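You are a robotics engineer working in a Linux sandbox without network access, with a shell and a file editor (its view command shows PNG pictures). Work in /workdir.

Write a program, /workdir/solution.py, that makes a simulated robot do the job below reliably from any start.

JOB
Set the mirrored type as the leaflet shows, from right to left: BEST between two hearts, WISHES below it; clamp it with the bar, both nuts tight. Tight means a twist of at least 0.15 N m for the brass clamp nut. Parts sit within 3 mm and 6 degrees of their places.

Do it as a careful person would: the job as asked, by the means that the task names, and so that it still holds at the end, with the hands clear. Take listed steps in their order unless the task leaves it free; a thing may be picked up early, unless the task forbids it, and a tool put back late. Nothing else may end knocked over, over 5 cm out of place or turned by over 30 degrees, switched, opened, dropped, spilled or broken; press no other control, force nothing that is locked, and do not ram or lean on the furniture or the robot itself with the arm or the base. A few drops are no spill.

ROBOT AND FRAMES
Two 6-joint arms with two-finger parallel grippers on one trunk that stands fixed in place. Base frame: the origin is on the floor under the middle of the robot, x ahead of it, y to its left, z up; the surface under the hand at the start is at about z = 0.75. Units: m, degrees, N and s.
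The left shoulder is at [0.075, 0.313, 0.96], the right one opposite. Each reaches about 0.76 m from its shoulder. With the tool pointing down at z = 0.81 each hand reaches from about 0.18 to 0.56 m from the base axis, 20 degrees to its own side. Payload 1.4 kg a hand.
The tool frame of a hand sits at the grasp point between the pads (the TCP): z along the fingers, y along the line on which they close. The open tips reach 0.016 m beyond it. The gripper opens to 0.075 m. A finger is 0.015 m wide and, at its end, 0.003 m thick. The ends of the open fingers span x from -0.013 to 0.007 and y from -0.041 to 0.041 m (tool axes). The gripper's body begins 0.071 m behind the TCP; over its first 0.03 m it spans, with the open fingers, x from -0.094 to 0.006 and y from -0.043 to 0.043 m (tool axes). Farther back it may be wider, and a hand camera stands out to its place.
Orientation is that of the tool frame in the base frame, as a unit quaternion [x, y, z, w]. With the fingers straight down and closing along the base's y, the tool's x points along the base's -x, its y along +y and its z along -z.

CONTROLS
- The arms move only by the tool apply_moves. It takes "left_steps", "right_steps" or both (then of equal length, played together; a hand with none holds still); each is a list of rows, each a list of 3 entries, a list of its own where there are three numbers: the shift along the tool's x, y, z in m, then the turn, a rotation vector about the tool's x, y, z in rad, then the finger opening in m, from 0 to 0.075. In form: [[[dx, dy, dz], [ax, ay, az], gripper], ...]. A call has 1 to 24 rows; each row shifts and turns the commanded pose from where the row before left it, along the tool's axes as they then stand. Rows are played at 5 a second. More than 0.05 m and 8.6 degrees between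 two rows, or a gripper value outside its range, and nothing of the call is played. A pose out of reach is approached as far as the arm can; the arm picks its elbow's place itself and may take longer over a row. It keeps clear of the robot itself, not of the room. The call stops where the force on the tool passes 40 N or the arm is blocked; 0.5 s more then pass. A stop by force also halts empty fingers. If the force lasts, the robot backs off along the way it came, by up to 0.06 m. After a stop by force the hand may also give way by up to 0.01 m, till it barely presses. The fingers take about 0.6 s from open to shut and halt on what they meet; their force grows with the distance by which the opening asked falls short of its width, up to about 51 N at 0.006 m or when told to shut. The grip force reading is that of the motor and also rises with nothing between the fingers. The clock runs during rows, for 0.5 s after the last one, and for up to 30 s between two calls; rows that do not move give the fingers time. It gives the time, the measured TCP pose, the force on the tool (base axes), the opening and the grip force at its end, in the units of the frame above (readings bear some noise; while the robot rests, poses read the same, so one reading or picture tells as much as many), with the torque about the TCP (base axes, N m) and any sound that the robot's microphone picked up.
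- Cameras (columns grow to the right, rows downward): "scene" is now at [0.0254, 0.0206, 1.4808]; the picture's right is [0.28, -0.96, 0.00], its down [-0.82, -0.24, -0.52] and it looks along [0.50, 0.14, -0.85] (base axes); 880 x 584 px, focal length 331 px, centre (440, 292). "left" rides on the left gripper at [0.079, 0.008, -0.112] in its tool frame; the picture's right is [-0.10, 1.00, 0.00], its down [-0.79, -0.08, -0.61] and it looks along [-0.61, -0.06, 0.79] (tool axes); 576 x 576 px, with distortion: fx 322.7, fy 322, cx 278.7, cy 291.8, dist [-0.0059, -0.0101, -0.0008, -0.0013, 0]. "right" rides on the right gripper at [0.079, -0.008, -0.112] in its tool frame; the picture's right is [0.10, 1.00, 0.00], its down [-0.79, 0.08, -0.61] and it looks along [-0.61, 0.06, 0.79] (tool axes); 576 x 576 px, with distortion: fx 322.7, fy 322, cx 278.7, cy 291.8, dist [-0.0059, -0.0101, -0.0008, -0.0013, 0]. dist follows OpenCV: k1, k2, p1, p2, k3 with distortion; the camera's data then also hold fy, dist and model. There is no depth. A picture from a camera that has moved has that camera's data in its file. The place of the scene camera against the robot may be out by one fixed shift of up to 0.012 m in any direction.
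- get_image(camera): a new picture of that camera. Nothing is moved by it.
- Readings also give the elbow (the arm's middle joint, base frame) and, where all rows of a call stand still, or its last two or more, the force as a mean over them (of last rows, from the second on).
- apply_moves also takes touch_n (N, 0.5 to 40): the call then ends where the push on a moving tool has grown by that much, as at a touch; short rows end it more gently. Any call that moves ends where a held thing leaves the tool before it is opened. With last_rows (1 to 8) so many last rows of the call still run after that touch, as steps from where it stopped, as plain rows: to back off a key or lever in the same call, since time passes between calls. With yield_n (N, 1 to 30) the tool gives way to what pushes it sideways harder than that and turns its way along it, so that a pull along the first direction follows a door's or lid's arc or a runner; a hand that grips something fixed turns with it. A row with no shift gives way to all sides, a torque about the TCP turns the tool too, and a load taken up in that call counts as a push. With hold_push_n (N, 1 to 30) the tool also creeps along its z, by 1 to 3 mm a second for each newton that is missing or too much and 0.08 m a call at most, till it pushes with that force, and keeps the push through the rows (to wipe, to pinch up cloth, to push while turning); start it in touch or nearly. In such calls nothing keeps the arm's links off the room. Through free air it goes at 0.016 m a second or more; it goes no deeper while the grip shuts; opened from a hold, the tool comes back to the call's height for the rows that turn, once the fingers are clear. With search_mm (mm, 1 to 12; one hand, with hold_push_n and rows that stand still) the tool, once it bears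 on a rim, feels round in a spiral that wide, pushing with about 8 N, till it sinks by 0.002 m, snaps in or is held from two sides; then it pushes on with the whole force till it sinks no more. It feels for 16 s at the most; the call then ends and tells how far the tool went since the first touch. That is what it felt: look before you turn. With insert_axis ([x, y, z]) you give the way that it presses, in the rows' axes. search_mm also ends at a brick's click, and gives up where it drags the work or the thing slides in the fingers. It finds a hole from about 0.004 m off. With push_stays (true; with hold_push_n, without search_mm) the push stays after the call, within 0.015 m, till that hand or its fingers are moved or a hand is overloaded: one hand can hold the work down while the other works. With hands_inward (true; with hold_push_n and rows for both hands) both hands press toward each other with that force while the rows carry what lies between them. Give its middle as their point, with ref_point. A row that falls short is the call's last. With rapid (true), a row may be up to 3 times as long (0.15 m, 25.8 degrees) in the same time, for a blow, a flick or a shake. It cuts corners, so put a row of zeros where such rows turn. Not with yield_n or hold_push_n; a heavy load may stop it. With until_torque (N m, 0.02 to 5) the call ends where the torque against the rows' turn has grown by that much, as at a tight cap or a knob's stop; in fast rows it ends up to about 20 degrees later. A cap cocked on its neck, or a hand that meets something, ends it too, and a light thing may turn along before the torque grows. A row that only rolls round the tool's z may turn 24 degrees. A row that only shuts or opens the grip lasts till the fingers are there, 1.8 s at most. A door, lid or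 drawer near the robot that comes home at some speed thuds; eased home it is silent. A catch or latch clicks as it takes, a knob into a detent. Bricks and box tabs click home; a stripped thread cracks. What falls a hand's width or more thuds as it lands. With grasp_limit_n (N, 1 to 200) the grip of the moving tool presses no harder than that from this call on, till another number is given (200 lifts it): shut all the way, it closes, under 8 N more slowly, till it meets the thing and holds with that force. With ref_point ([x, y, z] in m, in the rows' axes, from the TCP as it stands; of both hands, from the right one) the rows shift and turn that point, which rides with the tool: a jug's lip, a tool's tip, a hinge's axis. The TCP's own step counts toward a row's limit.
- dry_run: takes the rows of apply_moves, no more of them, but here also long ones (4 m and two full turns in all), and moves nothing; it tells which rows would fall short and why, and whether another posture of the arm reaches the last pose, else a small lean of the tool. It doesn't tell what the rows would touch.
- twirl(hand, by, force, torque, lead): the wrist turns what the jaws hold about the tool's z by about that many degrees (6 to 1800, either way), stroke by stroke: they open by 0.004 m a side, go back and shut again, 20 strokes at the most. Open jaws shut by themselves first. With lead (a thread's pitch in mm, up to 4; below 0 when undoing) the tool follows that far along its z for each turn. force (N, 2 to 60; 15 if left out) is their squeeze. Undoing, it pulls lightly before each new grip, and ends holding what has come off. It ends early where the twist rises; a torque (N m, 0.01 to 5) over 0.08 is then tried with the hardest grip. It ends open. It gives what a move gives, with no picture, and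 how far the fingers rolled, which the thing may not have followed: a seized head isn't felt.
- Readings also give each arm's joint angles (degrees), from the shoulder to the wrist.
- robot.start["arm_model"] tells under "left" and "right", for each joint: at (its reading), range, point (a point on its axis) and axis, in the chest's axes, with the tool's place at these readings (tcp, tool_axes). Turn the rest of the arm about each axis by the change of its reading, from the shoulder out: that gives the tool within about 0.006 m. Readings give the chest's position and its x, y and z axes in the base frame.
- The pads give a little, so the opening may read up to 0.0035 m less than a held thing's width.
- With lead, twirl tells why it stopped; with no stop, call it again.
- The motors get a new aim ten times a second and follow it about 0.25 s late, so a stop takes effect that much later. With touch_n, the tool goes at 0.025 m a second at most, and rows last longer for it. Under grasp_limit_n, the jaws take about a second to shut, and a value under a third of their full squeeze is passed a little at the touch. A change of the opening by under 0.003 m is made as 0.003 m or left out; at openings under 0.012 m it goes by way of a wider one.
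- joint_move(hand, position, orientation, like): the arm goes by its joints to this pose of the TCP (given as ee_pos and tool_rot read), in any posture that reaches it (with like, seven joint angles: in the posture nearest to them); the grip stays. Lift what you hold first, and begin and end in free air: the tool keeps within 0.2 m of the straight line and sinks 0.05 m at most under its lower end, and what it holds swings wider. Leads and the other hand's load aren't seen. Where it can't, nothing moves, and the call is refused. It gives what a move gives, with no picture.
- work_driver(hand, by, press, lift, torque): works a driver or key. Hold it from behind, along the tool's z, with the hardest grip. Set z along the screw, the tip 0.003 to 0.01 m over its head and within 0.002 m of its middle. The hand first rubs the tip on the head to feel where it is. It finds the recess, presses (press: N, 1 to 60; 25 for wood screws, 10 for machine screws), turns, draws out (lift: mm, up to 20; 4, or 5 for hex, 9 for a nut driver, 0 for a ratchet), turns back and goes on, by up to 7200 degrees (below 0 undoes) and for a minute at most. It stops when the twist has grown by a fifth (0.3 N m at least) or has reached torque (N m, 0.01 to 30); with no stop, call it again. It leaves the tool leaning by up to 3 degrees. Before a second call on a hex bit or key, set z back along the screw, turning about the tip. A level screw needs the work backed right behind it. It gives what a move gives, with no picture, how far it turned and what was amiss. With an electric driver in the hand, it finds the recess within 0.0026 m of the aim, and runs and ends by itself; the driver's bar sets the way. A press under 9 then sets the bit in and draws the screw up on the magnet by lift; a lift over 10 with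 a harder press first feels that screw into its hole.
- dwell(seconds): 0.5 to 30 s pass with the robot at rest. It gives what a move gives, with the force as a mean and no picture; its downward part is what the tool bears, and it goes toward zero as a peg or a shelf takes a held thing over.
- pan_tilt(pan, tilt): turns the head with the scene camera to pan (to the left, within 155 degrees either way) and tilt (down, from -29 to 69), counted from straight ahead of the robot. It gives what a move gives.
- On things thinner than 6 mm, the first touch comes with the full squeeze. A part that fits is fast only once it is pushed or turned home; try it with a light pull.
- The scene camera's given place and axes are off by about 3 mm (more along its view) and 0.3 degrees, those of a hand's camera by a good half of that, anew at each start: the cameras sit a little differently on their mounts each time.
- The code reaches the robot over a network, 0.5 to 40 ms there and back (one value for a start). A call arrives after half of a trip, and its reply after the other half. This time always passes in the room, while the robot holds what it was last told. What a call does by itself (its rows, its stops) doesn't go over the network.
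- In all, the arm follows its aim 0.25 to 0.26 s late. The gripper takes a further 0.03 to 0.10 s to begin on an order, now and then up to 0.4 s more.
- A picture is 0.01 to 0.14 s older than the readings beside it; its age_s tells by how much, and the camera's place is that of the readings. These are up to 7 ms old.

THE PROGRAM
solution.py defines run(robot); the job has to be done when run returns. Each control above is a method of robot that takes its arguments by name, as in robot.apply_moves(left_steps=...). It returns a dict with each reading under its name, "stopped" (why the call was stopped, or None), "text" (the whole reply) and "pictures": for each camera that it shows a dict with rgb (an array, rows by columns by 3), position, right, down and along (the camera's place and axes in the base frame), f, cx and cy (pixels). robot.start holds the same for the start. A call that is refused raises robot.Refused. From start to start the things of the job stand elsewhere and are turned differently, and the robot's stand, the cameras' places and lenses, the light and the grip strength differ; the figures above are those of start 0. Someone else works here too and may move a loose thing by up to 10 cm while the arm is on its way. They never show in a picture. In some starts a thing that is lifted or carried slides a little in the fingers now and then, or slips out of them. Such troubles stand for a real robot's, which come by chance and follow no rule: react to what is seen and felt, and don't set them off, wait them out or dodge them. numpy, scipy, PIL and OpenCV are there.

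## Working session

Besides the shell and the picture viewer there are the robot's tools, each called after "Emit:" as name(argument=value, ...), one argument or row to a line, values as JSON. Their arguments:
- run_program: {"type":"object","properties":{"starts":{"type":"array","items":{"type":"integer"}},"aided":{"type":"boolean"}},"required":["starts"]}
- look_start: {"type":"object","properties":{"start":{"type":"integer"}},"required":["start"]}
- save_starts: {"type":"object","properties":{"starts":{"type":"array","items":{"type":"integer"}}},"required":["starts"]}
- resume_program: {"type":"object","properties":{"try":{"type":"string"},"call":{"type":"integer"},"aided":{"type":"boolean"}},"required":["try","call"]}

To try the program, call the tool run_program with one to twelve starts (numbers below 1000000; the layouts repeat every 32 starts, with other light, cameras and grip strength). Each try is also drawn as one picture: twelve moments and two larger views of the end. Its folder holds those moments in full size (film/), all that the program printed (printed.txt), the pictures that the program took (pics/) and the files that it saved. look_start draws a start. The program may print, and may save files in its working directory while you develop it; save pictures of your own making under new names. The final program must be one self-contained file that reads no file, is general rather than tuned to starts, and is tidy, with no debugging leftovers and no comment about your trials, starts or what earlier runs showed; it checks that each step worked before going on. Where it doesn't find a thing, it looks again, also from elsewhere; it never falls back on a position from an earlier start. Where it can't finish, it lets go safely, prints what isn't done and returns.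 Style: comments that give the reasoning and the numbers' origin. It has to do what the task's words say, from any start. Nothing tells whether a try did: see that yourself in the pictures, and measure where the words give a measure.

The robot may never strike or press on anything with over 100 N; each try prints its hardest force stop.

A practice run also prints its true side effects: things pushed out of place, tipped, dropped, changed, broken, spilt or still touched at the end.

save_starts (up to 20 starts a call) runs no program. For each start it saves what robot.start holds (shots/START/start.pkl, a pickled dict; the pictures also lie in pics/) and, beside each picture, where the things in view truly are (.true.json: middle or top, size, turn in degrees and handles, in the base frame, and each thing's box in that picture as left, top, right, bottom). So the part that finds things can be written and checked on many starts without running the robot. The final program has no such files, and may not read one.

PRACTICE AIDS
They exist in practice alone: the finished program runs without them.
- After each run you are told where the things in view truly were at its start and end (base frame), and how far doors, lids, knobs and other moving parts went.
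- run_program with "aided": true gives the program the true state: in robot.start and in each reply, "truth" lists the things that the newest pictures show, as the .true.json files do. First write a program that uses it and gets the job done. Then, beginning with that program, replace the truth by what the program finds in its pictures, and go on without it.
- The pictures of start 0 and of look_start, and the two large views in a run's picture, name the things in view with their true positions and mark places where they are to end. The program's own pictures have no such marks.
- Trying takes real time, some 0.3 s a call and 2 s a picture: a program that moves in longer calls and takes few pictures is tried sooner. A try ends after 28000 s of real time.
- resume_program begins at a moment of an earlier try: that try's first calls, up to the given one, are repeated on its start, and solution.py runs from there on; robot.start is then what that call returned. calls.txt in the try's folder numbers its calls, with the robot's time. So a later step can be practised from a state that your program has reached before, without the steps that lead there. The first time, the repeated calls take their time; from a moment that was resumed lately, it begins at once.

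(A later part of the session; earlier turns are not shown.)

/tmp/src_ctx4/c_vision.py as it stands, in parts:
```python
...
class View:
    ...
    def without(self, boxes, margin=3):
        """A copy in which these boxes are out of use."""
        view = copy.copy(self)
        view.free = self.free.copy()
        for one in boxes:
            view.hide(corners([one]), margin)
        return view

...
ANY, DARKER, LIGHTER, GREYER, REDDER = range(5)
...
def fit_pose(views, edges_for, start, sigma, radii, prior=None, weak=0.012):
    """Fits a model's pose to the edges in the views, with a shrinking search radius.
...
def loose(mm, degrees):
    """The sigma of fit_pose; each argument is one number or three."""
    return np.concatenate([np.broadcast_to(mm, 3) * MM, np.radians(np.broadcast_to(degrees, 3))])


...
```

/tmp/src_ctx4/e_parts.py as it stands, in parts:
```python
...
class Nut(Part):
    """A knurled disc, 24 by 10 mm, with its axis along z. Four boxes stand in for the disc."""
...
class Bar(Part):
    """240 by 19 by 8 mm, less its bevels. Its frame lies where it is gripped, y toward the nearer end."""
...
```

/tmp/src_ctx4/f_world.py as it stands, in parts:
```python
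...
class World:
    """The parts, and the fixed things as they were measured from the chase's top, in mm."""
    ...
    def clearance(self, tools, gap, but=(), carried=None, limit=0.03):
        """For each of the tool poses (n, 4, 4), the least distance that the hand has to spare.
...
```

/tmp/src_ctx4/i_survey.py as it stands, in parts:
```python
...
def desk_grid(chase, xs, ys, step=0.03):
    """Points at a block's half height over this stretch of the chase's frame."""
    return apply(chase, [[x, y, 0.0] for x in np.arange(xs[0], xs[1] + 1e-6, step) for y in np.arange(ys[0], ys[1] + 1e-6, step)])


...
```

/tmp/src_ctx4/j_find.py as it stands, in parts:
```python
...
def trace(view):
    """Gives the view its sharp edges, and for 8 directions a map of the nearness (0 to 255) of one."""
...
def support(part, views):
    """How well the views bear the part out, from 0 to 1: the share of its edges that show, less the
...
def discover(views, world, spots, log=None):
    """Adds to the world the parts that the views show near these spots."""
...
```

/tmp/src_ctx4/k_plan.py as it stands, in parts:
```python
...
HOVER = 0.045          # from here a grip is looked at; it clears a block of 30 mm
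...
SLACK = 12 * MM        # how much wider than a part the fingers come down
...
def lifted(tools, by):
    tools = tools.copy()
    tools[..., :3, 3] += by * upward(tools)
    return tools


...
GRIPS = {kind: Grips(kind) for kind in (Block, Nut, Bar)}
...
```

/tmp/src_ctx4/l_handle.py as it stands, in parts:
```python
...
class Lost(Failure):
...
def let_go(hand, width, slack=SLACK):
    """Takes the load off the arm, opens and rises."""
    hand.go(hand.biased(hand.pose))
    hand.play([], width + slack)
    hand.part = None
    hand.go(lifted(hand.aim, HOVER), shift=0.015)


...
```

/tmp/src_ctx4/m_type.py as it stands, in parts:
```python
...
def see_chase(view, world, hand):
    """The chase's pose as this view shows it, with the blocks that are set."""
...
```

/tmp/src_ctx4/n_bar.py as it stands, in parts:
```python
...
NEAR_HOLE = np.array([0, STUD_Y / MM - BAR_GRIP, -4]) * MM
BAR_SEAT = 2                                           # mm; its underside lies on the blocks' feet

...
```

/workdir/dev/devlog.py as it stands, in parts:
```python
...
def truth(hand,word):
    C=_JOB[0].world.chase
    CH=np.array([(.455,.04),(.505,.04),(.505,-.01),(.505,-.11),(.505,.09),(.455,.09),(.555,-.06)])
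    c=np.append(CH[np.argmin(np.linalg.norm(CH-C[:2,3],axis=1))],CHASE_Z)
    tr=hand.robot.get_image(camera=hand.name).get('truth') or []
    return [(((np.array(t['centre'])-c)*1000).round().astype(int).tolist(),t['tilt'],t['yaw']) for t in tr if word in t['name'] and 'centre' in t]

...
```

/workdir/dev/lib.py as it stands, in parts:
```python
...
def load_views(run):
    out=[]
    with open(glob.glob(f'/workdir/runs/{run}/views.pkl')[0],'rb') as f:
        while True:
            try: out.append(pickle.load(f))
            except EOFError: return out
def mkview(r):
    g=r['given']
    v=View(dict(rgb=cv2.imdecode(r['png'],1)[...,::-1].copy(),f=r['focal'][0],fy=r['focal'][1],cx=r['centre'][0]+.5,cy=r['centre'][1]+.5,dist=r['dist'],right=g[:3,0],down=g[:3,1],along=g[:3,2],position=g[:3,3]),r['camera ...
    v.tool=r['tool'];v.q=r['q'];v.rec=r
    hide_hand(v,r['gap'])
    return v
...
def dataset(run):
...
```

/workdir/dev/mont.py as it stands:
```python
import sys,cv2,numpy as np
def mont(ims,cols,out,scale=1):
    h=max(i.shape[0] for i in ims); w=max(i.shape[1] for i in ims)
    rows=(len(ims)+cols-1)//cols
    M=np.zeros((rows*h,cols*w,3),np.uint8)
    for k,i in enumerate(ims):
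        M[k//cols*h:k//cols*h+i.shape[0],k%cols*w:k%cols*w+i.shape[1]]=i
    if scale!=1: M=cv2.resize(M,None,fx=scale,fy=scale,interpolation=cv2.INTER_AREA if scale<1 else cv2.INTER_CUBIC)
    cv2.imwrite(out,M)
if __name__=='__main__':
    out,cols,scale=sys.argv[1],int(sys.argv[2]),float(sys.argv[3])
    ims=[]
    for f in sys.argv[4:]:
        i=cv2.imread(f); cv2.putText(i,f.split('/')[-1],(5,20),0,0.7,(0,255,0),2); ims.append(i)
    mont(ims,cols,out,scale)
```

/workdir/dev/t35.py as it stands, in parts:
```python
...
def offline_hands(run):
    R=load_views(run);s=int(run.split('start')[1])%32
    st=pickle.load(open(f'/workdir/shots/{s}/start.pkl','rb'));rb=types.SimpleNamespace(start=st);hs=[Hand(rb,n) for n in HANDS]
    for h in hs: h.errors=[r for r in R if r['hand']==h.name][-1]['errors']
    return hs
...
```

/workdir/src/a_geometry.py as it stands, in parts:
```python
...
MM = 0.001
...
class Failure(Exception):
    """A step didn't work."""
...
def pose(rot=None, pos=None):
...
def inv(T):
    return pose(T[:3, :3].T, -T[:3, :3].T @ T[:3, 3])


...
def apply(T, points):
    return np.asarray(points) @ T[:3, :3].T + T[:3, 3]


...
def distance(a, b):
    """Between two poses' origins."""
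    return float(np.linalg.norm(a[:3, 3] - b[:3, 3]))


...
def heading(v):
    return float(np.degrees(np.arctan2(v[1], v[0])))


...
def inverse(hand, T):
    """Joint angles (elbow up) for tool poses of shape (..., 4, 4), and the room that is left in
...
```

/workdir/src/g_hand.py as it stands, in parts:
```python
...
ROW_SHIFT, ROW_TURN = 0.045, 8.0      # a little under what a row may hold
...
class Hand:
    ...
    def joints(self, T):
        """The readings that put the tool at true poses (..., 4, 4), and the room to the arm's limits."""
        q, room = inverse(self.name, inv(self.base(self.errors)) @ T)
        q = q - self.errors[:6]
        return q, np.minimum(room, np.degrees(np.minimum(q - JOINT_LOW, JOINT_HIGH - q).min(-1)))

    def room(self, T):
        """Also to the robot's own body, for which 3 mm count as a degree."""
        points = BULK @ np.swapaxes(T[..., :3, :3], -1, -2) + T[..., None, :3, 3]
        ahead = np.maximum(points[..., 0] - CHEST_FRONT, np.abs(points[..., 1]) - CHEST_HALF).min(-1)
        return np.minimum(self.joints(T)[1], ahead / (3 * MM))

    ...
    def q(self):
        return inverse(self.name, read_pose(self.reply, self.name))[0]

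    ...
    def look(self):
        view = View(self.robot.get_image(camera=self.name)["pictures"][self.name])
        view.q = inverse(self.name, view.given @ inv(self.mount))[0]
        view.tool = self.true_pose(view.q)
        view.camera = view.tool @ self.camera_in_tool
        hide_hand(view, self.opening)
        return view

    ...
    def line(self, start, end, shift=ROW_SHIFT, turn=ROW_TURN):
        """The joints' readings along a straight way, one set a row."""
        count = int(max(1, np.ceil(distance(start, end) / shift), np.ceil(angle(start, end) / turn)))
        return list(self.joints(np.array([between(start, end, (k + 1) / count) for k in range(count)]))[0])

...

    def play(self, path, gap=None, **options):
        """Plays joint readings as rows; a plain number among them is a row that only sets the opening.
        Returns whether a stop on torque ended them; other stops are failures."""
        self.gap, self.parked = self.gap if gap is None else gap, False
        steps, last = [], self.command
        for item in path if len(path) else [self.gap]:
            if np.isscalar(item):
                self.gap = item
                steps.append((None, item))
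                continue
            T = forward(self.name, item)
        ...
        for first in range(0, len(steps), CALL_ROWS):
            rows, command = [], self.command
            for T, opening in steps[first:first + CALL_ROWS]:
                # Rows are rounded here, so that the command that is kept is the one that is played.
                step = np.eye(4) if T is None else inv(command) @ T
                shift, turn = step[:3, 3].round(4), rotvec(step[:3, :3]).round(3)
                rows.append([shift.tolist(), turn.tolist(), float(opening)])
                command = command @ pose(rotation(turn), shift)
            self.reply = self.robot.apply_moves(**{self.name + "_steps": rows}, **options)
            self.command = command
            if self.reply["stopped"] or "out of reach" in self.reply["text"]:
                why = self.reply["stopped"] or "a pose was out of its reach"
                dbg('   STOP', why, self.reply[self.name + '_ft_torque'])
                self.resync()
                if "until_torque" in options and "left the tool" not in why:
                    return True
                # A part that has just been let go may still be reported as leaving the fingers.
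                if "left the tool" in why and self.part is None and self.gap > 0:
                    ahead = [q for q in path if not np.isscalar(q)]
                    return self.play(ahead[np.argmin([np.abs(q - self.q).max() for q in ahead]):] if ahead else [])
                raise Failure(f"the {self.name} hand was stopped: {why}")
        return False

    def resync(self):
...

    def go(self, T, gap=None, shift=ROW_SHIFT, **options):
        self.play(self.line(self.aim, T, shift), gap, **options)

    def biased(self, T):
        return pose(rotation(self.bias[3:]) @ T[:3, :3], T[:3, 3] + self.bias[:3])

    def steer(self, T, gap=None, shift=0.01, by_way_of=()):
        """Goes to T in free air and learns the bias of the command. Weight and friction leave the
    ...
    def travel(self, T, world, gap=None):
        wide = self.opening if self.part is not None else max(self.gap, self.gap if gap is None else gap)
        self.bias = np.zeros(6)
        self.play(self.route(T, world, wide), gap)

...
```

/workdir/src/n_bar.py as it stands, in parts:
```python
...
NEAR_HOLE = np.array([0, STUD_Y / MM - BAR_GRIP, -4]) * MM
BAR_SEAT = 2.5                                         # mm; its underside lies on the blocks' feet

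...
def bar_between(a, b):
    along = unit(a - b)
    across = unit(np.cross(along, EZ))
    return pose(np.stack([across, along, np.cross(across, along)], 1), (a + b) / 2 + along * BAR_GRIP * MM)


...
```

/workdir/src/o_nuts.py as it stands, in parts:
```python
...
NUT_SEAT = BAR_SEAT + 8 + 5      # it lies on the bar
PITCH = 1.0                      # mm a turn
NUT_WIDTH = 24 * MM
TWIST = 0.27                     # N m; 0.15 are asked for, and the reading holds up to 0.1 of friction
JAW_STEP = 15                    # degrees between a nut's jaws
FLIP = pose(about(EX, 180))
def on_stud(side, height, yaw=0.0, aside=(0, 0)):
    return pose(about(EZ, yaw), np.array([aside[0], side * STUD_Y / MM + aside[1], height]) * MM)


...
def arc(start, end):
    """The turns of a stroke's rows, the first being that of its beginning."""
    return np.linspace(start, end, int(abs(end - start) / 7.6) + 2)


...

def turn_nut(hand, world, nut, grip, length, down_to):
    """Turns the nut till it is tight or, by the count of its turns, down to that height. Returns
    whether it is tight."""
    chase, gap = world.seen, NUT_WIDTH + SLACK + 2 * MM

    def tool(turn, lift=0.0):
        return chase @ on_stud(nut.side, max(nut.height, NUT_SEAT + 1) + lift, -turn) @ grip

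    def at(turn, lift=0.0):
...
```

```bash
cd /workdir
python3 - <<'E'
p='src/n_bar.py';s=open(p).read()
s=s.replace("BAR_SEAT = 2.5                                         # mm","BAR_SEAT = 2                                           # mm")
open(p,'w').write(s)
p='src/g_hand.py';s=open(p).read()
s=s.replace('''        Returns whether a stop on torque ended them; other stops are failures."""''','''        A stop is a failure."""''')
s=s.replace('''                if "until_torque" in options and "left the tool" not in why:
                    return True
''','')
s=s.replace('''was stopped: {why}")
        return False
''','''was stopped: {why}")
''')
s=s.replace("def play(self, path, gap=None, **options):","def play(self, path, gap=None):").replace("rows}, **options)","rows})")
s=s.replace('''    def go(self, T, gap=None, shift=ROW_SHIFT, **options):
        self.play(self.line(self.aim, T, shift), gap, **options)''','''    def go(self, T, gap=None, shift=ROW_SHIFT):
        self.play(self.line(self.aim, T, shift), gap)''')
open(p,'w').write(s)
p='src/o_nuts.py';s=open(p).read()
s=s[:s.index('def turn_nut')]
s=s.replace('''TWIST = 0.27                     # N m; 0.15 are asked for, and the reading holds up to 0.1 of friction
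''','''TIGHT = 0.28                     # N m as read; 0.15 are asked for, and friction adds 0.05 to 0.1
''')
s+='''def nut_shows(view, world, nut):
    """The support for the nut being on its stud."""
    view = view.without([one for part in world.parts if isinstance(part, Block) for one in part.boxes])
    trace(view)
    trial = Nut(None)
    trial.fine = Nut.fine[Nut.fine[:, 6] == ANY]      # the stud fills its hole
    merits = []
    for height in (nut.height - 2, nut.height, nut.height + 2):
        trial.pose = fit_pose([view], trial.edges, world.seen @ on_stud(nut.side, height), loose((0.5, 0.5, 2), 0.3), (4, 3, 2))[0]
        merits.append(support(trial, [view]))
    return max(merits)


def turn_nut(hand, world, nut, grip, length, down_to):
    """Turns the nut till it is tight or, by the count of its turns, down to that height. Returns
    the twist that it has withstood three times."""
    chase, gap, twists = world.seen, NUT_WIDTH + SLACK + 2 * MM, [0.0] * 3

    def tool(turn, lift=0.0):      # the fingertips stay 2.5 mm over the bar
        return chase @ on_stud(nut.side, max(nut.height, NUT_SEAT + 0.5) + lift, -turn) @ grip

    def at(turn, lift=0.0):
        return hand.joints(hand.biased(tool(turn, lift)))[0]

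    def note_(tag):
        rel = inv(chase) @ hand.pose @ inv(grip)
        dbg('   ' + tag, '%.1f' % -heading(rel[:3, 0]), rel[:3, 3] * 1000 - [0, nut.side * 108, 0], 'dq6 %.2f' % np.degrees(hand.q - inverse(hand.name, hand.command)[0])[5], 'M', hand.reply[hand.name + '_ft_torque'][2], hand.reply[hand.name + '_gripper_force'], hand.opening, [t for t in truth(hand, 'clamp') if abs(t[0][1] - 108 * nut.side) < 9 or abs(t[0][1]) < 9] if tag[0] != 's' else '', hand.reply.get('sound'))

    hand.travel(tool(0, 30), world, gap)
    for lift in (18, 10):
        hand.steer(tool(0, lift))
    for stroke in itertools.count():
        if stroke % 5 == 0:
            view = hand.look()
            chase = see_chase(view, world, hand)
            dbg('   shows %.2f' % nut_shows(view, world, nut))
            if stroke == 0 and nut_shows(view, world, nut) < 0.3:
                raise Lost(nut)
            hand.steer(tool(0, 4))
        end, turn, loaded = min(length, (nut.height - down_to) / PITCH * 360), 0.0, 0
        # The seat is soft: the twist builds up over half a turn. There it is read every few degrees, and the
        # grip is taken anew before the fingers, which slip at 0.3 to 0.5 N m, have rolled off the rim.
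        free = nut.height - PITCH * end / 360 > NUT_SEAT + 0.3
        if not free:
            hand.steer(tool(0, 1))
        path = [at(0, 1), at(0), at(0), 0.0]
        while turn < end and loaded < 4 and sorted(twists)[-3] < TIGHT:
            turns = arc(turn, end if free else min(end, turn + (12 if max(twists[-3:]) > 0.17 else 30)))
            hand.play(path + [at(ahead) for ahead in turns[1:]])
            if not -4 * MM < hand.opening - NUT_WIDTH < 1.5 * MM:
                let_go(hand, NUT_WIDTH)
                raise Failure("the fingers didn't close on the nut")
            path, turn = [], turns[-1]
            twists.append(hand.reply[hand.name + "_ft_torque"][2])
            loaded += twists[-1] > 0.17
            note_('stroke %d %.2f' % (stroke, nut.height - PITCH * turn / 360))
        nut.height -= PITCH * turn / 360
        if sorted(twists)[-3] >= TIGHT or nut.height < down_to + 0.05 or stroke > 30:
            break
        hand.steer(tool(0, 4), gap, by_way_of=[tool(back, 5) for back in arc(turn, 0)[:-1]])
    hand.play([gap] + hand.line(hand.aim, lifted(hand.aim, HOVER), 0.015))
    note_('end')
    return sorted(twists)[-3]
'''
open(p,'w').write(s)
E
cat > dev/t50.py <<'E'
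from lib import *
import builtins
def dbg(*a): pass
import lib; lib.dbg=dbg
for run in ('023_start0','024_start0','025_start0','026_start0','021_start0'):
    R=load_views(run);C=pickle.load(open(f'/workdir/runs/{run}/C.pkl','rb'))['C']
    for i,r in enumerate(R):
        if r['tag'] not in('turn','bar') or (r['gap']<0.03 and r['tag']=='turn'): continue
        v=mkview(r);W=World(C);W.seen=r['seen']
        for kind,T,g in r['parts']:
            p=globals()[kind](T);p.glyph=g;W.parts.append(p)
        side=1 if (inv(C)@v.tool)[1,3]>0 else -1
        n=Nut(None);n.side=side
        out=[]
        for h in (15,17,20): n.height=h;out.append(nut_shows(v,W,n))
        print(run,i,r['tag'],r['gap'],side,np.array(out))
E
cd dev && python3 t50.py
```

```text
023_start0 0 turn 0.0386 -1 [0.46 0.65 0.64]
023_start0 1 turn 0.038 -1 [0.42 0.42 0.6 ]
023_start0 2 turn 0.038 -1 [0.62 0.63 0.63]
024_start0 0 turn 0.0364 1 [0.64 0.7  0.73]
024_start0 1 turn 0.0382 -1 [0.72 0.72 0.72]
025_start0 0 turn 0.0382 1 [0.72 0.72 0.73]
025_start0 1 turn 0.0384 1 [0.68 0.68 0.69]
025_start0 2 turn 0.0382 1 [0.67 0.65 0.57]
026_start0 0 turn 0.038 1 [0.71 0.71 0.59]
026_start0 3 turn 0.0378 -1 [0.73 0.73 0.73]
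026_start0 10 turn 0.0382 1 [0.66 0.66 0.66]
021_start0 8 bar 0.0186 1 [0.07 0.05 0.05]
021_start0 9 bar 0.0186 1 [0. 0. 0.]
021_start0 10 bar 0.0256 1 [0.29 0.19 0.17]
```

```bash
cd /workdir && cat dev/ins.py; cd dev; python3 ins.py 017 | cut -c1-220 | head -80
```

```text
import sys,glob,re
def nums(s): return [float(x) for x in re.findall(r'-?\d+\.?\d*',s)]
only=len(sys.argv)>2
tot=[0,0]
for f in sorted(glob.glob(f'../runs/{sys.argv[1]}*/dev.txt')):
    k=0;rows=[];cur={}
    for l in open(f):
        l=l.strip()
        if l.startswith('##'): head=l.split()[1]+' '+('L' if ' left ' in l else 'R');n=0;rows=[]
        for key in ('hover','land','corner','press','verdict'):
            if l.startswith(key): cur[key]=nums(l)
        if l.startswith('verdict'):
            F=lambda v:' '.join('%5.1f'%x for x in v)
            rows.append('%.2f|%s |%s |%s r%s |%s'%(cur['hover'][0],F(cur['land'][:3]),F(cur['corner'][:3]),F(cur['press'][:3]),F(cur['press'][3:6]),F(cur['verdict'])))
        if (l.startswith('SET') or l.startswith('FAIL')) and rows:
            tot[0]+=1;tot[1]+=len(rows)==1 and l.startswith('SET')
            if len(rows)>1 or not only or l.startswith('FAIL'):
                for r in rows[:3]: print(f.split('start')[1].split('/')[0],'k%-2d'%k,head.ljust(7),r)
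                print('     ',len(rows),l[:70])
            k+=l.startswith('SET');rows=[]
print('first time',tot[::-1])
0 k0  heart R 0.72|  2.0  -2.4  -4.5 | -1.1   0.1  -4.8 |  1.1  -1.2  -5.1 r -0.5  -0.5  -0.3 |  0.3   0.3   1.2   1.2
      1 SET 0 [('heart', [0, 0, 0], 0, -90.0)]
0 k1  B R     0.70|  2.1  -3.8  -2.0 | -2.6   3.0  -2.3 |  0.7   0.3  -5.1 r -0.2  -0.7  -0.1 | -0.0   0.1   0.1   0.2
      1 SET 1 [('b', [0, 0, 0], 0, -91.0)]
0 k2  E L     0.76|  1.5  -2.4  -4.3 | -4.7   2.7  -4.7 | -3.1  -1.4  -4.8 r -0.7   0.7   0.3 | -0.3   0.2   2.2   1.4
      1 SET 2 [('e', [0, 0, 0], 0, -90.0)]
0 k3  S R     0.73|  2.0  -3.3  -4.5 | -1.6   0.5  -4.0 |  0.0  -1.1  -5.6 r -0.3  -0.4  -0.2 |  0.1  -0.8   1.2   0.5
      1 SET 3 [('s', [0, 0, 0], 0, -90.0)]
0 k4  T L     0.75|  3.1  -2.4  -2.9 | -3.7   2.8  -5.2 | -1.7  -1.0  -2.2 r -0.5   0.3   0.2 | -0.2  -0.3   4.0   2.4
0 k4  T L     0.78|  1.6  -2.5  -2.7 | -4.2   3.0  -3.6 | -3.0  -1.0  -4.5 r -0.9   0.1  -0.2 | -0.3   0.3   1.3   0.6
      2 SET 4 [('t', [0, 0, 0], 0, -89.0)]
0 k5  heart L 0.72|  2.5  -1.4  -3.0 | -2.4   4.8  -4.9 | -1.2   1.9  -6.2 r -0.3   0.3   0.4 | -0.5   2.1  -0.1   2.1
0 k5  heart L 0.72|  1.5  -1.3  -4.4 | -2.2   5.8  -7.5 | -1.4   2.5  -7.3 r  0.2   0.7   0.5 | -0.4   2.0  -0.2   1.9
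      2 SET 5 [('heart', [-1, 1, 0], 0, -89.0)]
0 k6  W R     0.67|  2.3  -2.5  -1.7 | -3.8   3.4  -2.9 | -0.6  -0.0  -5.7 r -0.2   0.0   0.2 | -0.1   0.3   0.1   0.3
      1 SET 6 [('w', [-1, 0, 0], 0, -90.0)]
0 k7  I R     0.73|  1.8  -1.3  -1.7 | -3.1   3.1  -4.7 |  0.2   0.3  -5.9 r -0.2   0.3   0.0 |  0.1   1.1  -0.4   0.5
      1 SET 7 [('i', [0, 0, 0], 0, -90.0)]
0 k8  S R     0.74|  2.0  -2.9  -5.6 | -1.6   1.1  -4.8 |  1.0  -1.8  -5.3 r -0.3  -0.6   0.1 | -0.4  -0.0   0.8   0.6
      1 SET 8 [('s', [-1, 1, 0], 0, -90.0)]
0 k9  H R     0.72|  2.7  -2.5  -6.1 | -1.6   1.8  -5.3 |  1.4  -0.7  -5.8 r -0.4  -0.5   0.1 | -0.6   0.1   0.6   0.8
      1 SET 9 [('h', [0, 0, 0], 0, -90.0)]
0 k10 E L     0.74|  3.3  -2.2   3.0 | -3.9   5.3  -0.7 | -1.9   3.7   2.7 r  0.5   0.2   0.3 | -0.1   3.6   8.6   1.3
0 k10 E L     0.79|  3.1  -2.4  -1.1 | -4.2   4.2  -3.7 | -1.9   1.4   0.2 r -0.1   0.8   0.3 |  0.1   1.8   7.0   2.2
0 k10 E L     0.79|  2.0  -1.1  -3.0 | -4.9   2.8  -2.3 | -2.8  -0.3  -0.8 r -0.4   0.8   0.5 | -0.2   1.2   6.1   2.3
      6 FAIL: the E block didn't go into its pocket
0 k10 E L     0.77|  2.8  -3.5  -2.8 | -4.6   2.6  -3.3 | -2.7  -0.3  -2.2 r -0.6   0.4   0.4 | -0.1   0.4   4.6   2.2
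0 k10 E L     0.77|  0.3  -1.6  -4.2 | -4.2   2.8  -7.0 | -2.7  -0.2  -3.2 r -0.9   0.8   0.4 | -0.3   0.4   4.6   2.3
0 k10 E L     0.77|  1.0  -1.0  -3.8 | -5.0   2.3  -4.2 | -2.7  -0.9  -4.2 r -0.3   1.3   0.3 |  0.1   0.8   1.9   0.4
      3 SET 10 [('e', [-1, 1, 0], 0, -90.0)]
0 k11 S L     0.77|  2.3  -1.7  -3.5 | -3.8   3.3  -3.4 | -1.7  -0.3  -2.2 r -0.6   0.6   0.6 |  0.1   0.6   4.4   1.9
0 k11 S L     0.76|  2.7  -2.8  -3.4 | -4.3   3.8  -4.1 | -2.3   0.3  -3.1 r -1.0   1.2   0.3 | -0.1   0.6   4.1   1.7
0 k11 S L     0.76|  1.1  -0.3  -3.8 | -4.3   3.7  -4.5 | -2.6   0.2  -5.4 r  0.1   0.8   0.4 | -0.4  -0.1   2.4   1.4
      3 SET 11 [('s', [-1, 1, 0], 0, -90.0)]
14 k0  heart R 0.71|  1.5  -3.1  -2.8 | -5.5   6.5  -4.6 | -2.3   2.0  -5.6 r  0.6   0.2  -0.1 |  0.3   0.8   0.2   0.6
      1 SET 0 [('heart', [0, 0, 0], 0, -90.0)]
14 k1  B R     0.74|  2.9  -3.0  -2.0 | -5.7   6.2  -1.8 | -2.6   1.5  -5.6 r  0.6   0.2   0.5 |  0.2   0.1   0.2   0.2
      1 SET 1 [('b', [0, 0, 0], 0, -89.0)]
14 k2  E L     0.67|  3.2  -1.8  -1.0 | -2.3   5.5  -3.1 |  0.2   2.8  -1.4 r  0.3   0.2   0.7 | -0.0   7.6   5.8   2.6
14 k2  E L     0.71|  2.9  -2.3  -1.2 | -2.7   7.1  -3.3 | -0.2   3.3  -1.6 r  0.6   0.5   0.5 |  0.0   6.3   5.8   3.0
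14 k2  E L     0.71|  1.6  -0.2  -1.7 | -3.5   6.3  -3.7 | -1.2   2.1  -2.0 r  0.2   0.2   0.4 |  0.0   6.1   5.6   3.0
      4 SET 2 [('e', [-1, 0, 0], 0, -90.0)]
14 k3  S L     0.71|  2.5  -2.4  -3.0 | -0.4   1.5  -6.1 |  0.6  -1.8  -6.3 r  0.0   0.2   0.2 |  0.1   0.6   0.8   0.4
      1 SET 3 [('s', [-1, 0, 0], 0, -89.0)]
14 k4  T L     0.72|  3.7  -0.0   0.1 | -6.2   7.1  -1.7 | -3.9   3.4  -0.2 r  0.5   1.0   0.2 | -4.0   6.0   6.2   4.9
14 k4  T L     0.77|  1.6  -2.1  -1.2 |-12.1   8.4  -2.6 |-10.8   4.9  -0.0 r  0.9   2.5   0.4 | -9.9   7.5   6.6  10.1
14 k4  T L     0.77|  2.1  -1.8  -0.2 | -9.4   8.7  -2.2 | -8.2   4.4  -0.1 r  0.3   1.7   0.8 | -7.9   7.1   6.2   8.1
      4 SET 4 [('t', [-1, 1, 0], 0, -90.0)]
14 k5  heart L 0.74|  2.3  -1.3  -6.6 |  1.1   2.3  -7.1 |  1.7  -0.1  -6.8 r -0.1  -0.0  -0.1 |  0.3  -0.4  -0.3   0.3
      1 SET 5 []
14 k6  W R     0.64|  2.2  -2.8  -2.2 | -5.1   4.6  -3.9 | -2.0   1.0  -5.8 r -0.3   0.3  -0.1 |  0.0   0.7  -0.4   0.3
      1 SET 6 [('w', [-1, 0, 0], 0, -90.0)]
14 k7  I R     0.68|  3.2  -1.3  -2.1 | -5.3   5.6  -4.3 | -2.5   1.7  -5.4 r -0.1   0.7   0.2 |  0.1   1.0  -0.5   0.5
      1 SET 7 [('i', [-1, 1, 0], 0, 90.0)]
14 k8  S R     0.71|  1.1  -2.5  -1.9 | -4.7   6.3  -1.7 | -1.8   2.3  -5.0 r  0.3   0.4  -0.0 |  0.2   0.4   0.5   0.6
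      1 SET 8 [('s', [-1, 0, 0], 0, -90.0)]
14 k9  H R     0.60|  2.5  -2.8  -4.3 | -6.1   6.5  -5.5 | -2.5   2.1  -6.8 r  0.3   0.6   0.4 |  0.3   0.6   0.1   0.6
      1 SET 9 [('h', [-1, 0, 0], 0, -90.0)]
14 k10 E L     0.77|  3.1  -2.6  -2.2 | -1.0   2.4  -3.4 | -0.4  -1.6  -0.7 r -0.8   0.5   0.2 | -0.1   0.8   5.8   3.4
14 k10 E L     0.78|  1.7  -0.7  -5.4 | -0.1   3.0  -6.5 |  0.5  -0.8  -0.6 r -0.9   0.4   0.2 | -0.1   1.1   6.0   3.4
14 k10 E L     0.79|  1.6  -0.3  -5.4 | -0.2   3.3  -6.6 | -0.2  -0.2  -1.6 r -0.7   0.4   0.2 | -0.1   1.1   6.1   3.4
      6 FAIL: the E block didn't go into its pocket
14 k10 E R     0.73|  2.9  -3.2  -0.3 | -5.5   4.6   1.0 | -2.0  -0.3  -4.0 r  0.1   0.4  -0.0 | -0.2  -1.0   1.2   0.6
      1 SET 10 [('e', [-1, 1, 0], 0, -90.0)]
14 k11 S R     0.70|  1.6  -3.0  -2.3 | -4.9   4.6  -3.6 | -1.7   1.1  -5.9 r -0.2   0.6  -0.1 | -0.9   4.2   4.1   5.6
14 k11 S R     0.61|  4.6   8.6  -3.2 | -9.0  22.6  -1.9 | -3.5  16.1  -1.7 r  2.9   0.4   0.9 | -1.5  14.3   3.0  10.4
14 k11 S R     0.54|  3.4   4.8  -2.5 | -6.9   9.8  -1.5 | -2.0   3.8  -7.0 r  0.0  -0.1   0.7 | -0.2   3.5  -1.0   1.0
      3 FAIL: the right hand was stopped: stopped in row 3 (right hand): the h
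2 k0  heart L 0.76|  2.4  -1.2  -1.4 |-13.2   8.6  -2.1 | -9.3   6.2  -1.1 r  1.1   1.7   0.8 | -9.5  10.5   5.3   9.9
2 k0  heart L 0.76|  2.1  -2.9  -1.4 | -4.7   9.8  -2.5 | -1.7   7.4  -0.8 r  1.1   0.7   0.5 | -0.6  11.1   5.3   3.6
2 k0  heart L 0.74|  0.8  -0.8  -1.1 | -4.0  14.2  -3.5 | -1.3  11.6  -0.8 r  1.9   0.7   1.1 | -0.3  15.2   5.8   5.9
      4 SET 0 [('heart', [-1, 0, 0], 0, -90.0)]
2 k1  B L     0.72|  3.6  -1.9  -0.2 | -3.0   3.4  -1.9 | -1.7   2.4  -1.0 r -0.3   0.9   0.1 | -0.6   7.6   5.3   2.8
2 k1  B L     0.75|  2.0  -2.5  -0.9 | -8.6   2.2  -2.0 | -5.4  -0.0  -0.9 r -0.2   1.2   0.3 | -4.8   5.8   6.1   6.1
2 k1  B L     0.75|  2.4  -0.6  -0.0 | -6.4   1.8  -1.3 | -5.2   0.7  -0.3 r -0.9   1.1   0.0 | -4.1   3.7   6.2   6.1
      4 SET 1 [('b', [0, 0, 0], 0, -90.0)]
2 k2  E L     0.74|  1.9  -0.7  -1.4 | -3.9  11.1  -4.4 | -0.9   8.5  -1.9 r  1.3   0.6   0.7 | -0.3  13.4   5.2   3.8
2 k2  E L     0.72|  3.7  -3.3  -3.3 | -2.1  -0.2  -4.9 | -0.1  -2.4  -6.7 r -0.7   0.4   0.0 | -0.1  -1.1   1.0   1.5
      2 SET 2 [('e', [-1, 0, 0], 0, -90.0)]
2 k3  S R     0.76|  3.2  -3.9  -2.1 |-33.3  22.1  -0.2 |-14.7   8.2   1.6 r  1.4   2.1   1.2 |-13.8   7.5   6.4  16.6
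```

```bash
cd /workdir && sed -i 's/nut_shows(view, world, nut) < 0.3/nut_shows(view, world, nut) < 0.4/' src/o_nuts.py && cat dev/t35.py dev/t33.py && sed -n 30,60p dev/lib.py && ls shots | tr '\n' ' ' && ls runs | tr '\n' ' '
```

```text
from lib import *
import types
def offline_hands(run):
    R=load_views(run);s=int(run.split('start')[1])%32
    st=pickle.load(open(f'/workdir/shots/{s}/start.pkl','rb'));rb=types.SimpleNamespace(start=st);hs=[Hand(rb,n) for n in HANDS]
    for h in hs: h.errors=[r for r in R if r['hand']==h.name][-1]['errors']
    return hs
if __name__=='__main__':
  for run in ['014_start'+a for a in sys.argv[1:]] or SURVEYS:
    R,C,TR=dataset(run);V=[mkview(r) for r in R];W=World(C);hands=offline_hands(run)
    W.behind+=placed(C,[box((84,-122,-20),(108,122,8))])
    sp=desk_grid(C,(-.23,.16),(-.39,.39));l=apply(inv(C),sp);sp=sp[~((l[:,0]>.11)&(l[:,1]>.15))]
    discover(V,W,sp);out=[];t0=time.time();n=0
    for p in W.parts:
        if isinstance(p,Block) and p.glyph is None:
            t=min(TR,key=lambda t:np.linalg.norm(t['p']-p.pose[:3,3]));p.glyph=t['short'].upper() if len(t['short'])==1 else t['short'];out.append('?'+p.glyph)
    for k in range(12):
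        s=''
        for _ in range(5):
            c=[p for p in W.parts if p.glyph==TEXT[k] and not p.home];n+=len(c)
            if not c: s+='none';break
            m,p=min(((plan(hands,W,p,setting_costs(hands,W,p,k)),p) for p in c),key=lambda m:m[0].cost)
            if not np.isfinite(m.cost): s+='INF';W.parts.remove(p);break
            s+='%s%.1f'%(m.hand.name[0],m.cost)
            if m.stopover is None: p.pose=C@seat(k);p.home=True;s+='(%d)'%np.degrees(np.arcsin((p.pose@m.grip)[2,0]));break
            p.pose=m.stopover
        out.append(s)
    print(run,C[:2,3],'%.2fs'%((time.time()-t0)/n),' '.join(out))
from lib import *
def spots_all(C):
    return np.concatenate([desk_grid(C,(-.23,.16),(-.39,.39))])
def stance(T):
    return round(np.degrees(np.arccos(np.clip(T[2,2],-1,1))))
verbose=len(sys.argv)>1
for run in (['014_start'+a for a in sys.argv[1:]] or SURVEYS):
    R,C,TR=dataset(run);V=[mkview(r) for r in R];W=World(C);log=[];t0=time.time()
    sp=spots_all(C);l=apply(inv(C),sp);sp=sp[~((l[:,0]>.11)&(l[:,1]>.15))]
    discover(V,W,sp,log);out=[]
    left=list(TR)
    for b,c,m,p,ap in log:
        if p is None: out.append('none(%.2f)'%b);continue
        t=min(TR,key=lambda t:np.linalg.norm(t['p']-p.pose[:3,3]));d=(p.pose[:3,3]-t['p'])*1000;acc=p in W.parts
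        dy=wrap(heading(p.pose[:3,0])-t['yaw']-90) if t['tilt']<40 and t['short']!='nut' else 0
        if t['short'] in 'i': dy=wrap(2*dy)/2
        tl=stance(p.pose);tl=min(tl,180-tl) if isinstance(p,Nut) else tl
        ok=np.linalg.norm(d)<4 and abs(tl-t['tilt'])<7 and abs(dy)<7 and (t['short']=='nut')==isinstance(p,Nut) and (p.glyph or t['short']).lower()==t['short']
        if acc and ok: left=[u for u in left if u is not t]
        s='%s%s%s:%s b%.2f m%.2f'%('' if acc else 'rej ','' if ok else 'BAD ',t['short'],p.glyph or type(p).__name__[0].lower(),b,m)
        if acc and not ok or verbose: s+=' d%s tilt %d/%d yaw%.0f c%.2f'%(d.round().astype(int).tolist(),tl,t['tilt'],dy,p.coarse_score)
        if verbose or not (acc and ok): out.append(s if acc or verbose else '%.2f'%m)
    good=[m for b,c,m,p,ap in log if p in W.parts]
    print(run,'%.1fs'%(time.time()-t0),len(W.parts),'min %.2f'%min(good),'missed',[(t['short'],t['tilt']) for t in left],('\n   ' if verbose else '; ').join(['']+out))
    R=load_views(run);C=pickle.load(open(f'/workdir/runs/{run}/C.pkl','rb'))['C']
    off=np.append(C[:2,3]-CH[np.argmin(np.linalg.norm(CH-C[:2,3],axis=1))],0)
    T={}
    s=int(run.split('start')[1])%32
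    ts=[t for c in ('scene','left','right') for t in json.load(open(f'/workdir/shots/{s}/pics/000_{c}.true.json'))['things']]+[t for r in R for t in r['truth'] or []]
    for t in ts:
        if 'size' in t and ('block' in t['name'] or 'nut' in t['name']):
            t=dict(t);t['p']=np.array(t['centre'])+off;t['short']=t['name'].replace(' type block','').replace('letter ','').replace('brass clamp ','')
            if not any(u['name']==t['name'] and np.linalg.norm(u['p']-t['p'])<.004 for u in T.values()): T[len(T)]=t
    return [r for r in R if r['tag']=='survey'],C,list(T.values())
SURVEYS=['014_start%d'%s for s in (0,1,2,3,4,5,6,7,8,10,13,14)]
0 1 10 11 12 13 14 15 16 17 18 19 2 20 21 22 23 24 25 26 27 28 29 3 30 31 4 5 6 7 8 9 002_start1 004_start0 005_start0 005_start12 005_start3 006_start0 006_start13 006_start19 006_start2 007_start0 008_start0 009_start0 010_start0 011_start0 012_start0 012_start18 012_start19 012_start3 013_start0 013_start19 014_start0 014_start1 014_start10 014_start13 014_start14 014_start2 014_start3 014_start4 014_start5 014_start6 014_start7 014_start8 015_start0 015_start14 015_start7 016_start7 017_start0 017_start14 017_start2 017_start7 018_start0 019_start0 020_start0 021_start0 022_start0 023_start0 024_start0 025_start0 026_start0 
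```

```bash
cd /workdir/dev && cat > t51.py <<'E'
from lib import *
# all layouts: where the parts lie relative to the chase
rows=[]
for s in range(32):
    T={}
    for c in ('scene','left','right'):
        for t in json.load(open(f'/workdir/shots/{s}/pics/000_{c}.true.json'))['things']:
            if 'centre' in t: T[(t['name'],tuple(t['centre']))]=t
    ch=[t for t in T.values() if 'chase' in t['name']]
    bar=[t for t in T.values() if 'bar' in t['name']]
    c=np.array(ch[0]['centre']) if ch else np.array(bar[0]['centre'])-[.096,0,0]
    P=[(t['name'].replace(' type block','').replace('letter ',''),((np.array(t['centre'])-c)*1000).round().astype(int)[:2].tolist(),t['tilt'],t['yaw']) for t in T.values() if 'block' in t['name'] or 'nut' in t['name']]
    far=[p for p in P if p[1][0]>95 or p[1][0]<-200 or abs(p[1][1])>350]
    print(s,c[:2],len(P),far)
E
python3 t51.py | cut -c1-260
```

```text
0 [0.46 0.04] 15 [('b', [102, -242], 0, 0.0), ('t', [-7, 359], 90, -176.0), ('heart', [-201, -179], 0, -60.0), ('w', [112, 351], 90, 109.0)]
1 [0.46 0.04] 15 [('heart', [-27, 351], 90, -54.0), ('e', [23, 359], 90, -45.0), ('heart', [99, -232], 0, 18.0), ('w', [85, 356], 90, -19.0), ('e', [149, 141], 90, -120.0)]
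2 [0.46 0.04] 15 [('t', [97, 207], 0, 170.0), ('w', [46, 356], 90, 60.0), ('i', [-203, -168], 0, 14.0), ('s', [-69, -357], 90, -157.0), ('h', [10, -360], 90, -63.0), ('e', [110, 287], 0, -6.0)]
3 [0.51 0.04] 14 [('t', [165, 42], 90, -80.0)]
4 [0.51 0.04] 13 [('b', [100, -347], 0, -83.0), ('e', [63, 357], 90, -104.0)]
5 [0.46 0.04] 13 [('w', [60, 359], 90, -58.0), ('brass clamp nut', [98, -345], 0, 176.0)]
6 [0.46 0.04] 13 [('w', [-53, 376], 100, 9.0)]
7 [0.46 0.04] 15 [('e', [64, 368], 100, -164.0), ('t', [103, 239], 0, 85.0), ('i', [-227, -172], 0, -160.0)]
8 [ 0.51 -0.01] 14 [('heart', [-21, 384], 0, 67.0)]
9 [ 0.51 -0.11] 13 [('heart', [-45, 353], 90, 67.0), ('h', [104, -163], 0, 172.0), ('e', [102, 168], 0, 127.0)]
10 [0.51 0.09] 13 [('e', [-48, 356], 90, -107.0), ('brass clamp nut', [-205, -167], 0, 93.0)]
11 [ 0.51 -0.01] 15 [('t', [108, 296], 0, -19.0), ('heart', [-15, -361], 90, -107.0), ('s', [98, -361], 90, -178.0)]
12 [0.46 0.04] 15 [('t', [103, 248], 0, 0.0), ('s', [50, 351], 90, 79.0)]
13 [0.46 0.04] 15 [('e', [98, 340], 27, 145.0), ('t', [99, 263], 0, 149.0), ('w', [23, 358], 90, -55.0), ('e', [105, 213], 0, -56.0), ('s', [-11, 359], 90, 18.0)]
14 [ 0.51 -0.01] 15 [('s', [43, 356], 90, 134.0)]
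15 [ 0.51 -0.01] 15 [('heart', [49, 357], 90, 161.0), ('b', [-210, -182], 0, -171.0), ('e', [14, 359], 90, 99.0), ('h', [105, -303], 0, 57.0)]
16 [0.51 0.04] 15 [('heart', [-49, -365], 90, 10.0), ('w', [100, 223], 0, -2.0), ('s', [-25, 351], 90, 105.0)]
17 [0.46 0.04] 15 [('b', [-78, -354], 90, 69.0), ('e', [104, 153], 0, 140.0), ('h', [12, -355], 90, 122.0)]
18 [ 0.56 -0.06] 14 [('heart', [55, -356], 90, 55.0), ('w', [-4, 361], 90, 145.0)]
19 [ 0.51 -0.01] 15 [('t', [98, 342], 23, -146.0), ('heart', [98, -233], 0, 159.0), ('w', [-42, 352], 90, 68.0), ('s', [26, -366], 100, 6.0)]
20 [0.46 0.04] 15 [('heart', [107, 155], 0, 163.0), ('e', [11, 374], 100, 13.0), ('heart', [-219, -215], 0, -160.0)]
21 [ 0.51 -0.01] 14 [('s', [-8, -352], 0, -32.0), ('e', [104, 222], 0, 62.0)]
22 [ 0.51 -0.11] 14 [('heart', [-15, 353], 90, -6.0), ('heart', [44, -365], 90, 73.0), ('w', [-51, 356], 90, 123.0), ('brass clamp nut', [100, -257], 0, 23.0)]
23 [0.46 0.04] 15 [('i', [-231, -212], 0, -68.0)]
24 [0.46 0.09] 15 [('heart', [29, 353], 90, 4.0), ('heart', [103, -343], 0, 99.0), ('s', [104, -249], 0, -160.0), ('s', [100, 303], 0, 174.0)]
25 [0.46 0.04] 15 [('e', [111, 149], 0, 93.0), ('t', [52, 357], 90, -52.0), ('i', [98, -169], 0, 1.0)]
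26 [0.46 0.04] 15 [('i', [-223, -242], 0, -7.0), ('s', [102, -315], 0, 1.0)]
27 [0.46 0.04] 15 [('e', [97, 315], 0, -96.0), ('heart', [120, -359], 90, 79.0), ('h', [19, -354], 90, 36.0)]
28 [0.46 0.04] 15 [('s', [-203, -226], 0, 81.0), ('h', [102, -249], 0, -60.0), ('s', [89, 352], 90, -51.0)]
29 [0.46 0.04] 15 [('e', [102, 160], 0, -118.0)]
30 [0.46 0.04] 14 [('s', [61, -354], 90, -50.0)]
31 [ 0.51 -0.01] 15 [('t', [40, 351], 90, -103.0), ('i', [-37, -361], 90, 81.0)]
```

```bash
cd /workdir/dev && cat > t52.py <<'E'
from lib import *
from t35 import offline_hands
for run in ('014_start1','014_start3'):
    R,C,TR=dataset(run);V=[mkview(r) for r in R];W=World(C);hands=offline_hands(run)
    bar=Bar(C@bar_between(np.array([.096,.12,0]),np.array([.096,-.12,0])));W.parts.append(bar)
    sp=desk_grid(C,(-.23,.16),(-.39,.39));l=apply(inv(C),sp);sp=sp[~((l[:,0]>.11)&(l[:,1]>.17))]
    discover(V,W,sp)
    p=max([p for p in W.parts if isinstance(p,Block)],key=lambda p:(inv(C)@p.pose)[0,3])
    print(run,p.name,p.merit,(inv(C)@p.pose)[:3,3]*1000,p.pose[:3,:3].T)
    print([(q.name,((inv(C)@q.pose)[:2,3]*1000).round().tolist()) for q in W.parts if distance(q.pose,p.pose)<.1])
    g=GRIPS[Block];tools=p.pose@g.tools
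    for h in hands:
        for j in range(6):
            t=tools[j,:,g.usual];room=np.minimum(h.room(t),h.room(lifted(t,HOVER)));r0=h.room(t)
            for k in range(36):
                if t[k,2,2]<-0.3 and r0[k]>-5:
                    sp_=[W.clearance(lifted(tools[j,k],by),g.widths[j]+SLACK,[p],limit=.012)*1000 for by in (0,.012,.026,HOVER)]
                    print(h.name,j,k,'z',t[k,:3,2],'room %.0f %.0f'%(r0[k],room[k]),'own',np.isfinite(g.costs[j,k]).sum(),'spare',np.min(sp_,0).round(0))
E
python3 t52.py | cut -c1-200
```

```text
014_start1 block 0.8363325858202525 [149.55 140.2  -10.13] [[-0.33  0.95 -0.  ]
 [-0.   -0.    1.  ]
 [ 0.95  0.33  0.  ]]
[('bar', [96.0, 92.0]), ('block', [150.0, 140.0])]
left 0 20 z [ 0.89  0.31 -0.34] room 42 42 own 0 spare [-55. -57. -52. -53. -56. -50. -52. -55. -49.]
left 0 21 z [ 0.82  0.28 -0.5 ] room 53 53 own 0 spare [-26. -29. -27. -27. -27. -29. -28. -26. -31.]
left 0 22 z [ 0.72  0.25 -0.64] room 60 60 own 0 spare [-13. -15. -10. -10. -12.  -8.  -8. -10.  -6.]
left 0 23 z [ 0.61  0.21 -0.77] room 64 64 own 0 spare [-1. -3.  1. -1. -4.  2. -2. -5.  1.]
left 0 24 z [ 0.47  0.16 -0.87] room 54 48 own 0 spare [-6. -4. -7. -3. -1. -4. -0.  1. -2.]
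left 0 25 z [ 0.32  0.11 -0.94] room 17 10 own 3 spare [-17. -15. -19. -14. -12. -16. -12. -10. -14.]
left 2 20 z [ 0.31 -0.89 -0.34] room 23 22 own 9 spare [-46. -48. -47. -47. -47. -47. -48. -48. -46.]
left 2 21 z [ 0.28 -0.82 -0.5 ] room 32 32 own 9 spare [-26. -29. -24. -24. -27. -22. -23. -25. -20.]
left 2 22 z [ 0.25 -0.72 -0.64] room 41 41 own 9 spare [-21. -22. -20. -19. -20. -19. -18. -18. -17.]
left 2 23 z [ 0.21 -0.61 -0.77] room 45 39 own 9 spare [-18. -20. -17. -17. -18. -17. -16. -16. -16.]
left 2 24 z [ 0.16 -0.47 -0.87] room 25 19 own 9 spare [-17. -16. -17. -14. -16. -14. -15. -15. -13.]
left 2 25 z [ 0.11 -0.32 -0.94] room 4 -3 own 9 spare [-14. -15. -12. -14. -14. -12. -13. -12. -12.]
left 5 9 z [ 0.  0. -1.] room 0 -4 own 9 spare [-14. -13. -14. -13. -12. -12. -11. -11. -11.]
left 5 10 z [ 0.06 -0.16 -0.98] room 3 3 own 9 spare [-16. -15. -16. -14. -15. -14. -13. -13. -13.]
left 5 11 z [ 0.11 -0.32 -0.94] room 5 5 own 9 spare [-18. -18. -19. -17. -17. -16. -15. -15. -15.]
left 5 12 z [ 0.16 -0.47 -0.87] room 6 6 own 9 spare [-21. -21. -21. -20. -19. -20. -18. -18. -18.]
left 5 13 z [ 0.21 -0.61 -0.77] room 7 7 own 9 spare [-26. -26. -26. -24. -23. -24. -22. -22. -22.]
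left 5 14 z [ 0.25 -0.72 -0.64] room 6 6 own 9 spare [-35. -35. -37. -33. -33. -34. -32. -31. -32.]
left 5 15 z [ 0.28 -0.82 -0.5 ] room 2 2 own 9 spare [-53. -50. -56. -51. -48. -54. -49. -47. -52.]
right 0 20 z [ 0.89  0.31 -0.34] room 13 13 own 0 spare [-55. -57. -52. -53. -56. -50. -52. -55. -49.]
014_start3 block 0.623232297285727 [166.36  38.64 -10.76] [[ 0.05  1.   -0.  ]
 [-0.    0.    1.  ]
 [ 1.   -0.05  0.  ]]
[('bar', [96.0, 92.0]), ('block', [166.0, 39.0])]
left 0 20 z [ 0.94 -0.04 -0.34] room 50 50 own 0 spare [-55. -58. -52. -54. -57. -51. -53. -56. -50.]
left 0 21 z [ 0.87 -0.04 -0.5 ] room 51 51 own 0 spare [-27. -30. -27. -26. -28. -29. -28. -26. -30.]
left 0 22 z [ 0.77 -0.04 -0.64] room 33 32 own 0 spare [-13. -16. -11. -11. -13.  -8.  -9. -11.  -7.]
left 0 23 z [ 0.64 -0.03 -0.77] room -2 -6 own 0 spare [-2. -4.  0.  1. -1.  3.  4.  2.  5.]
```

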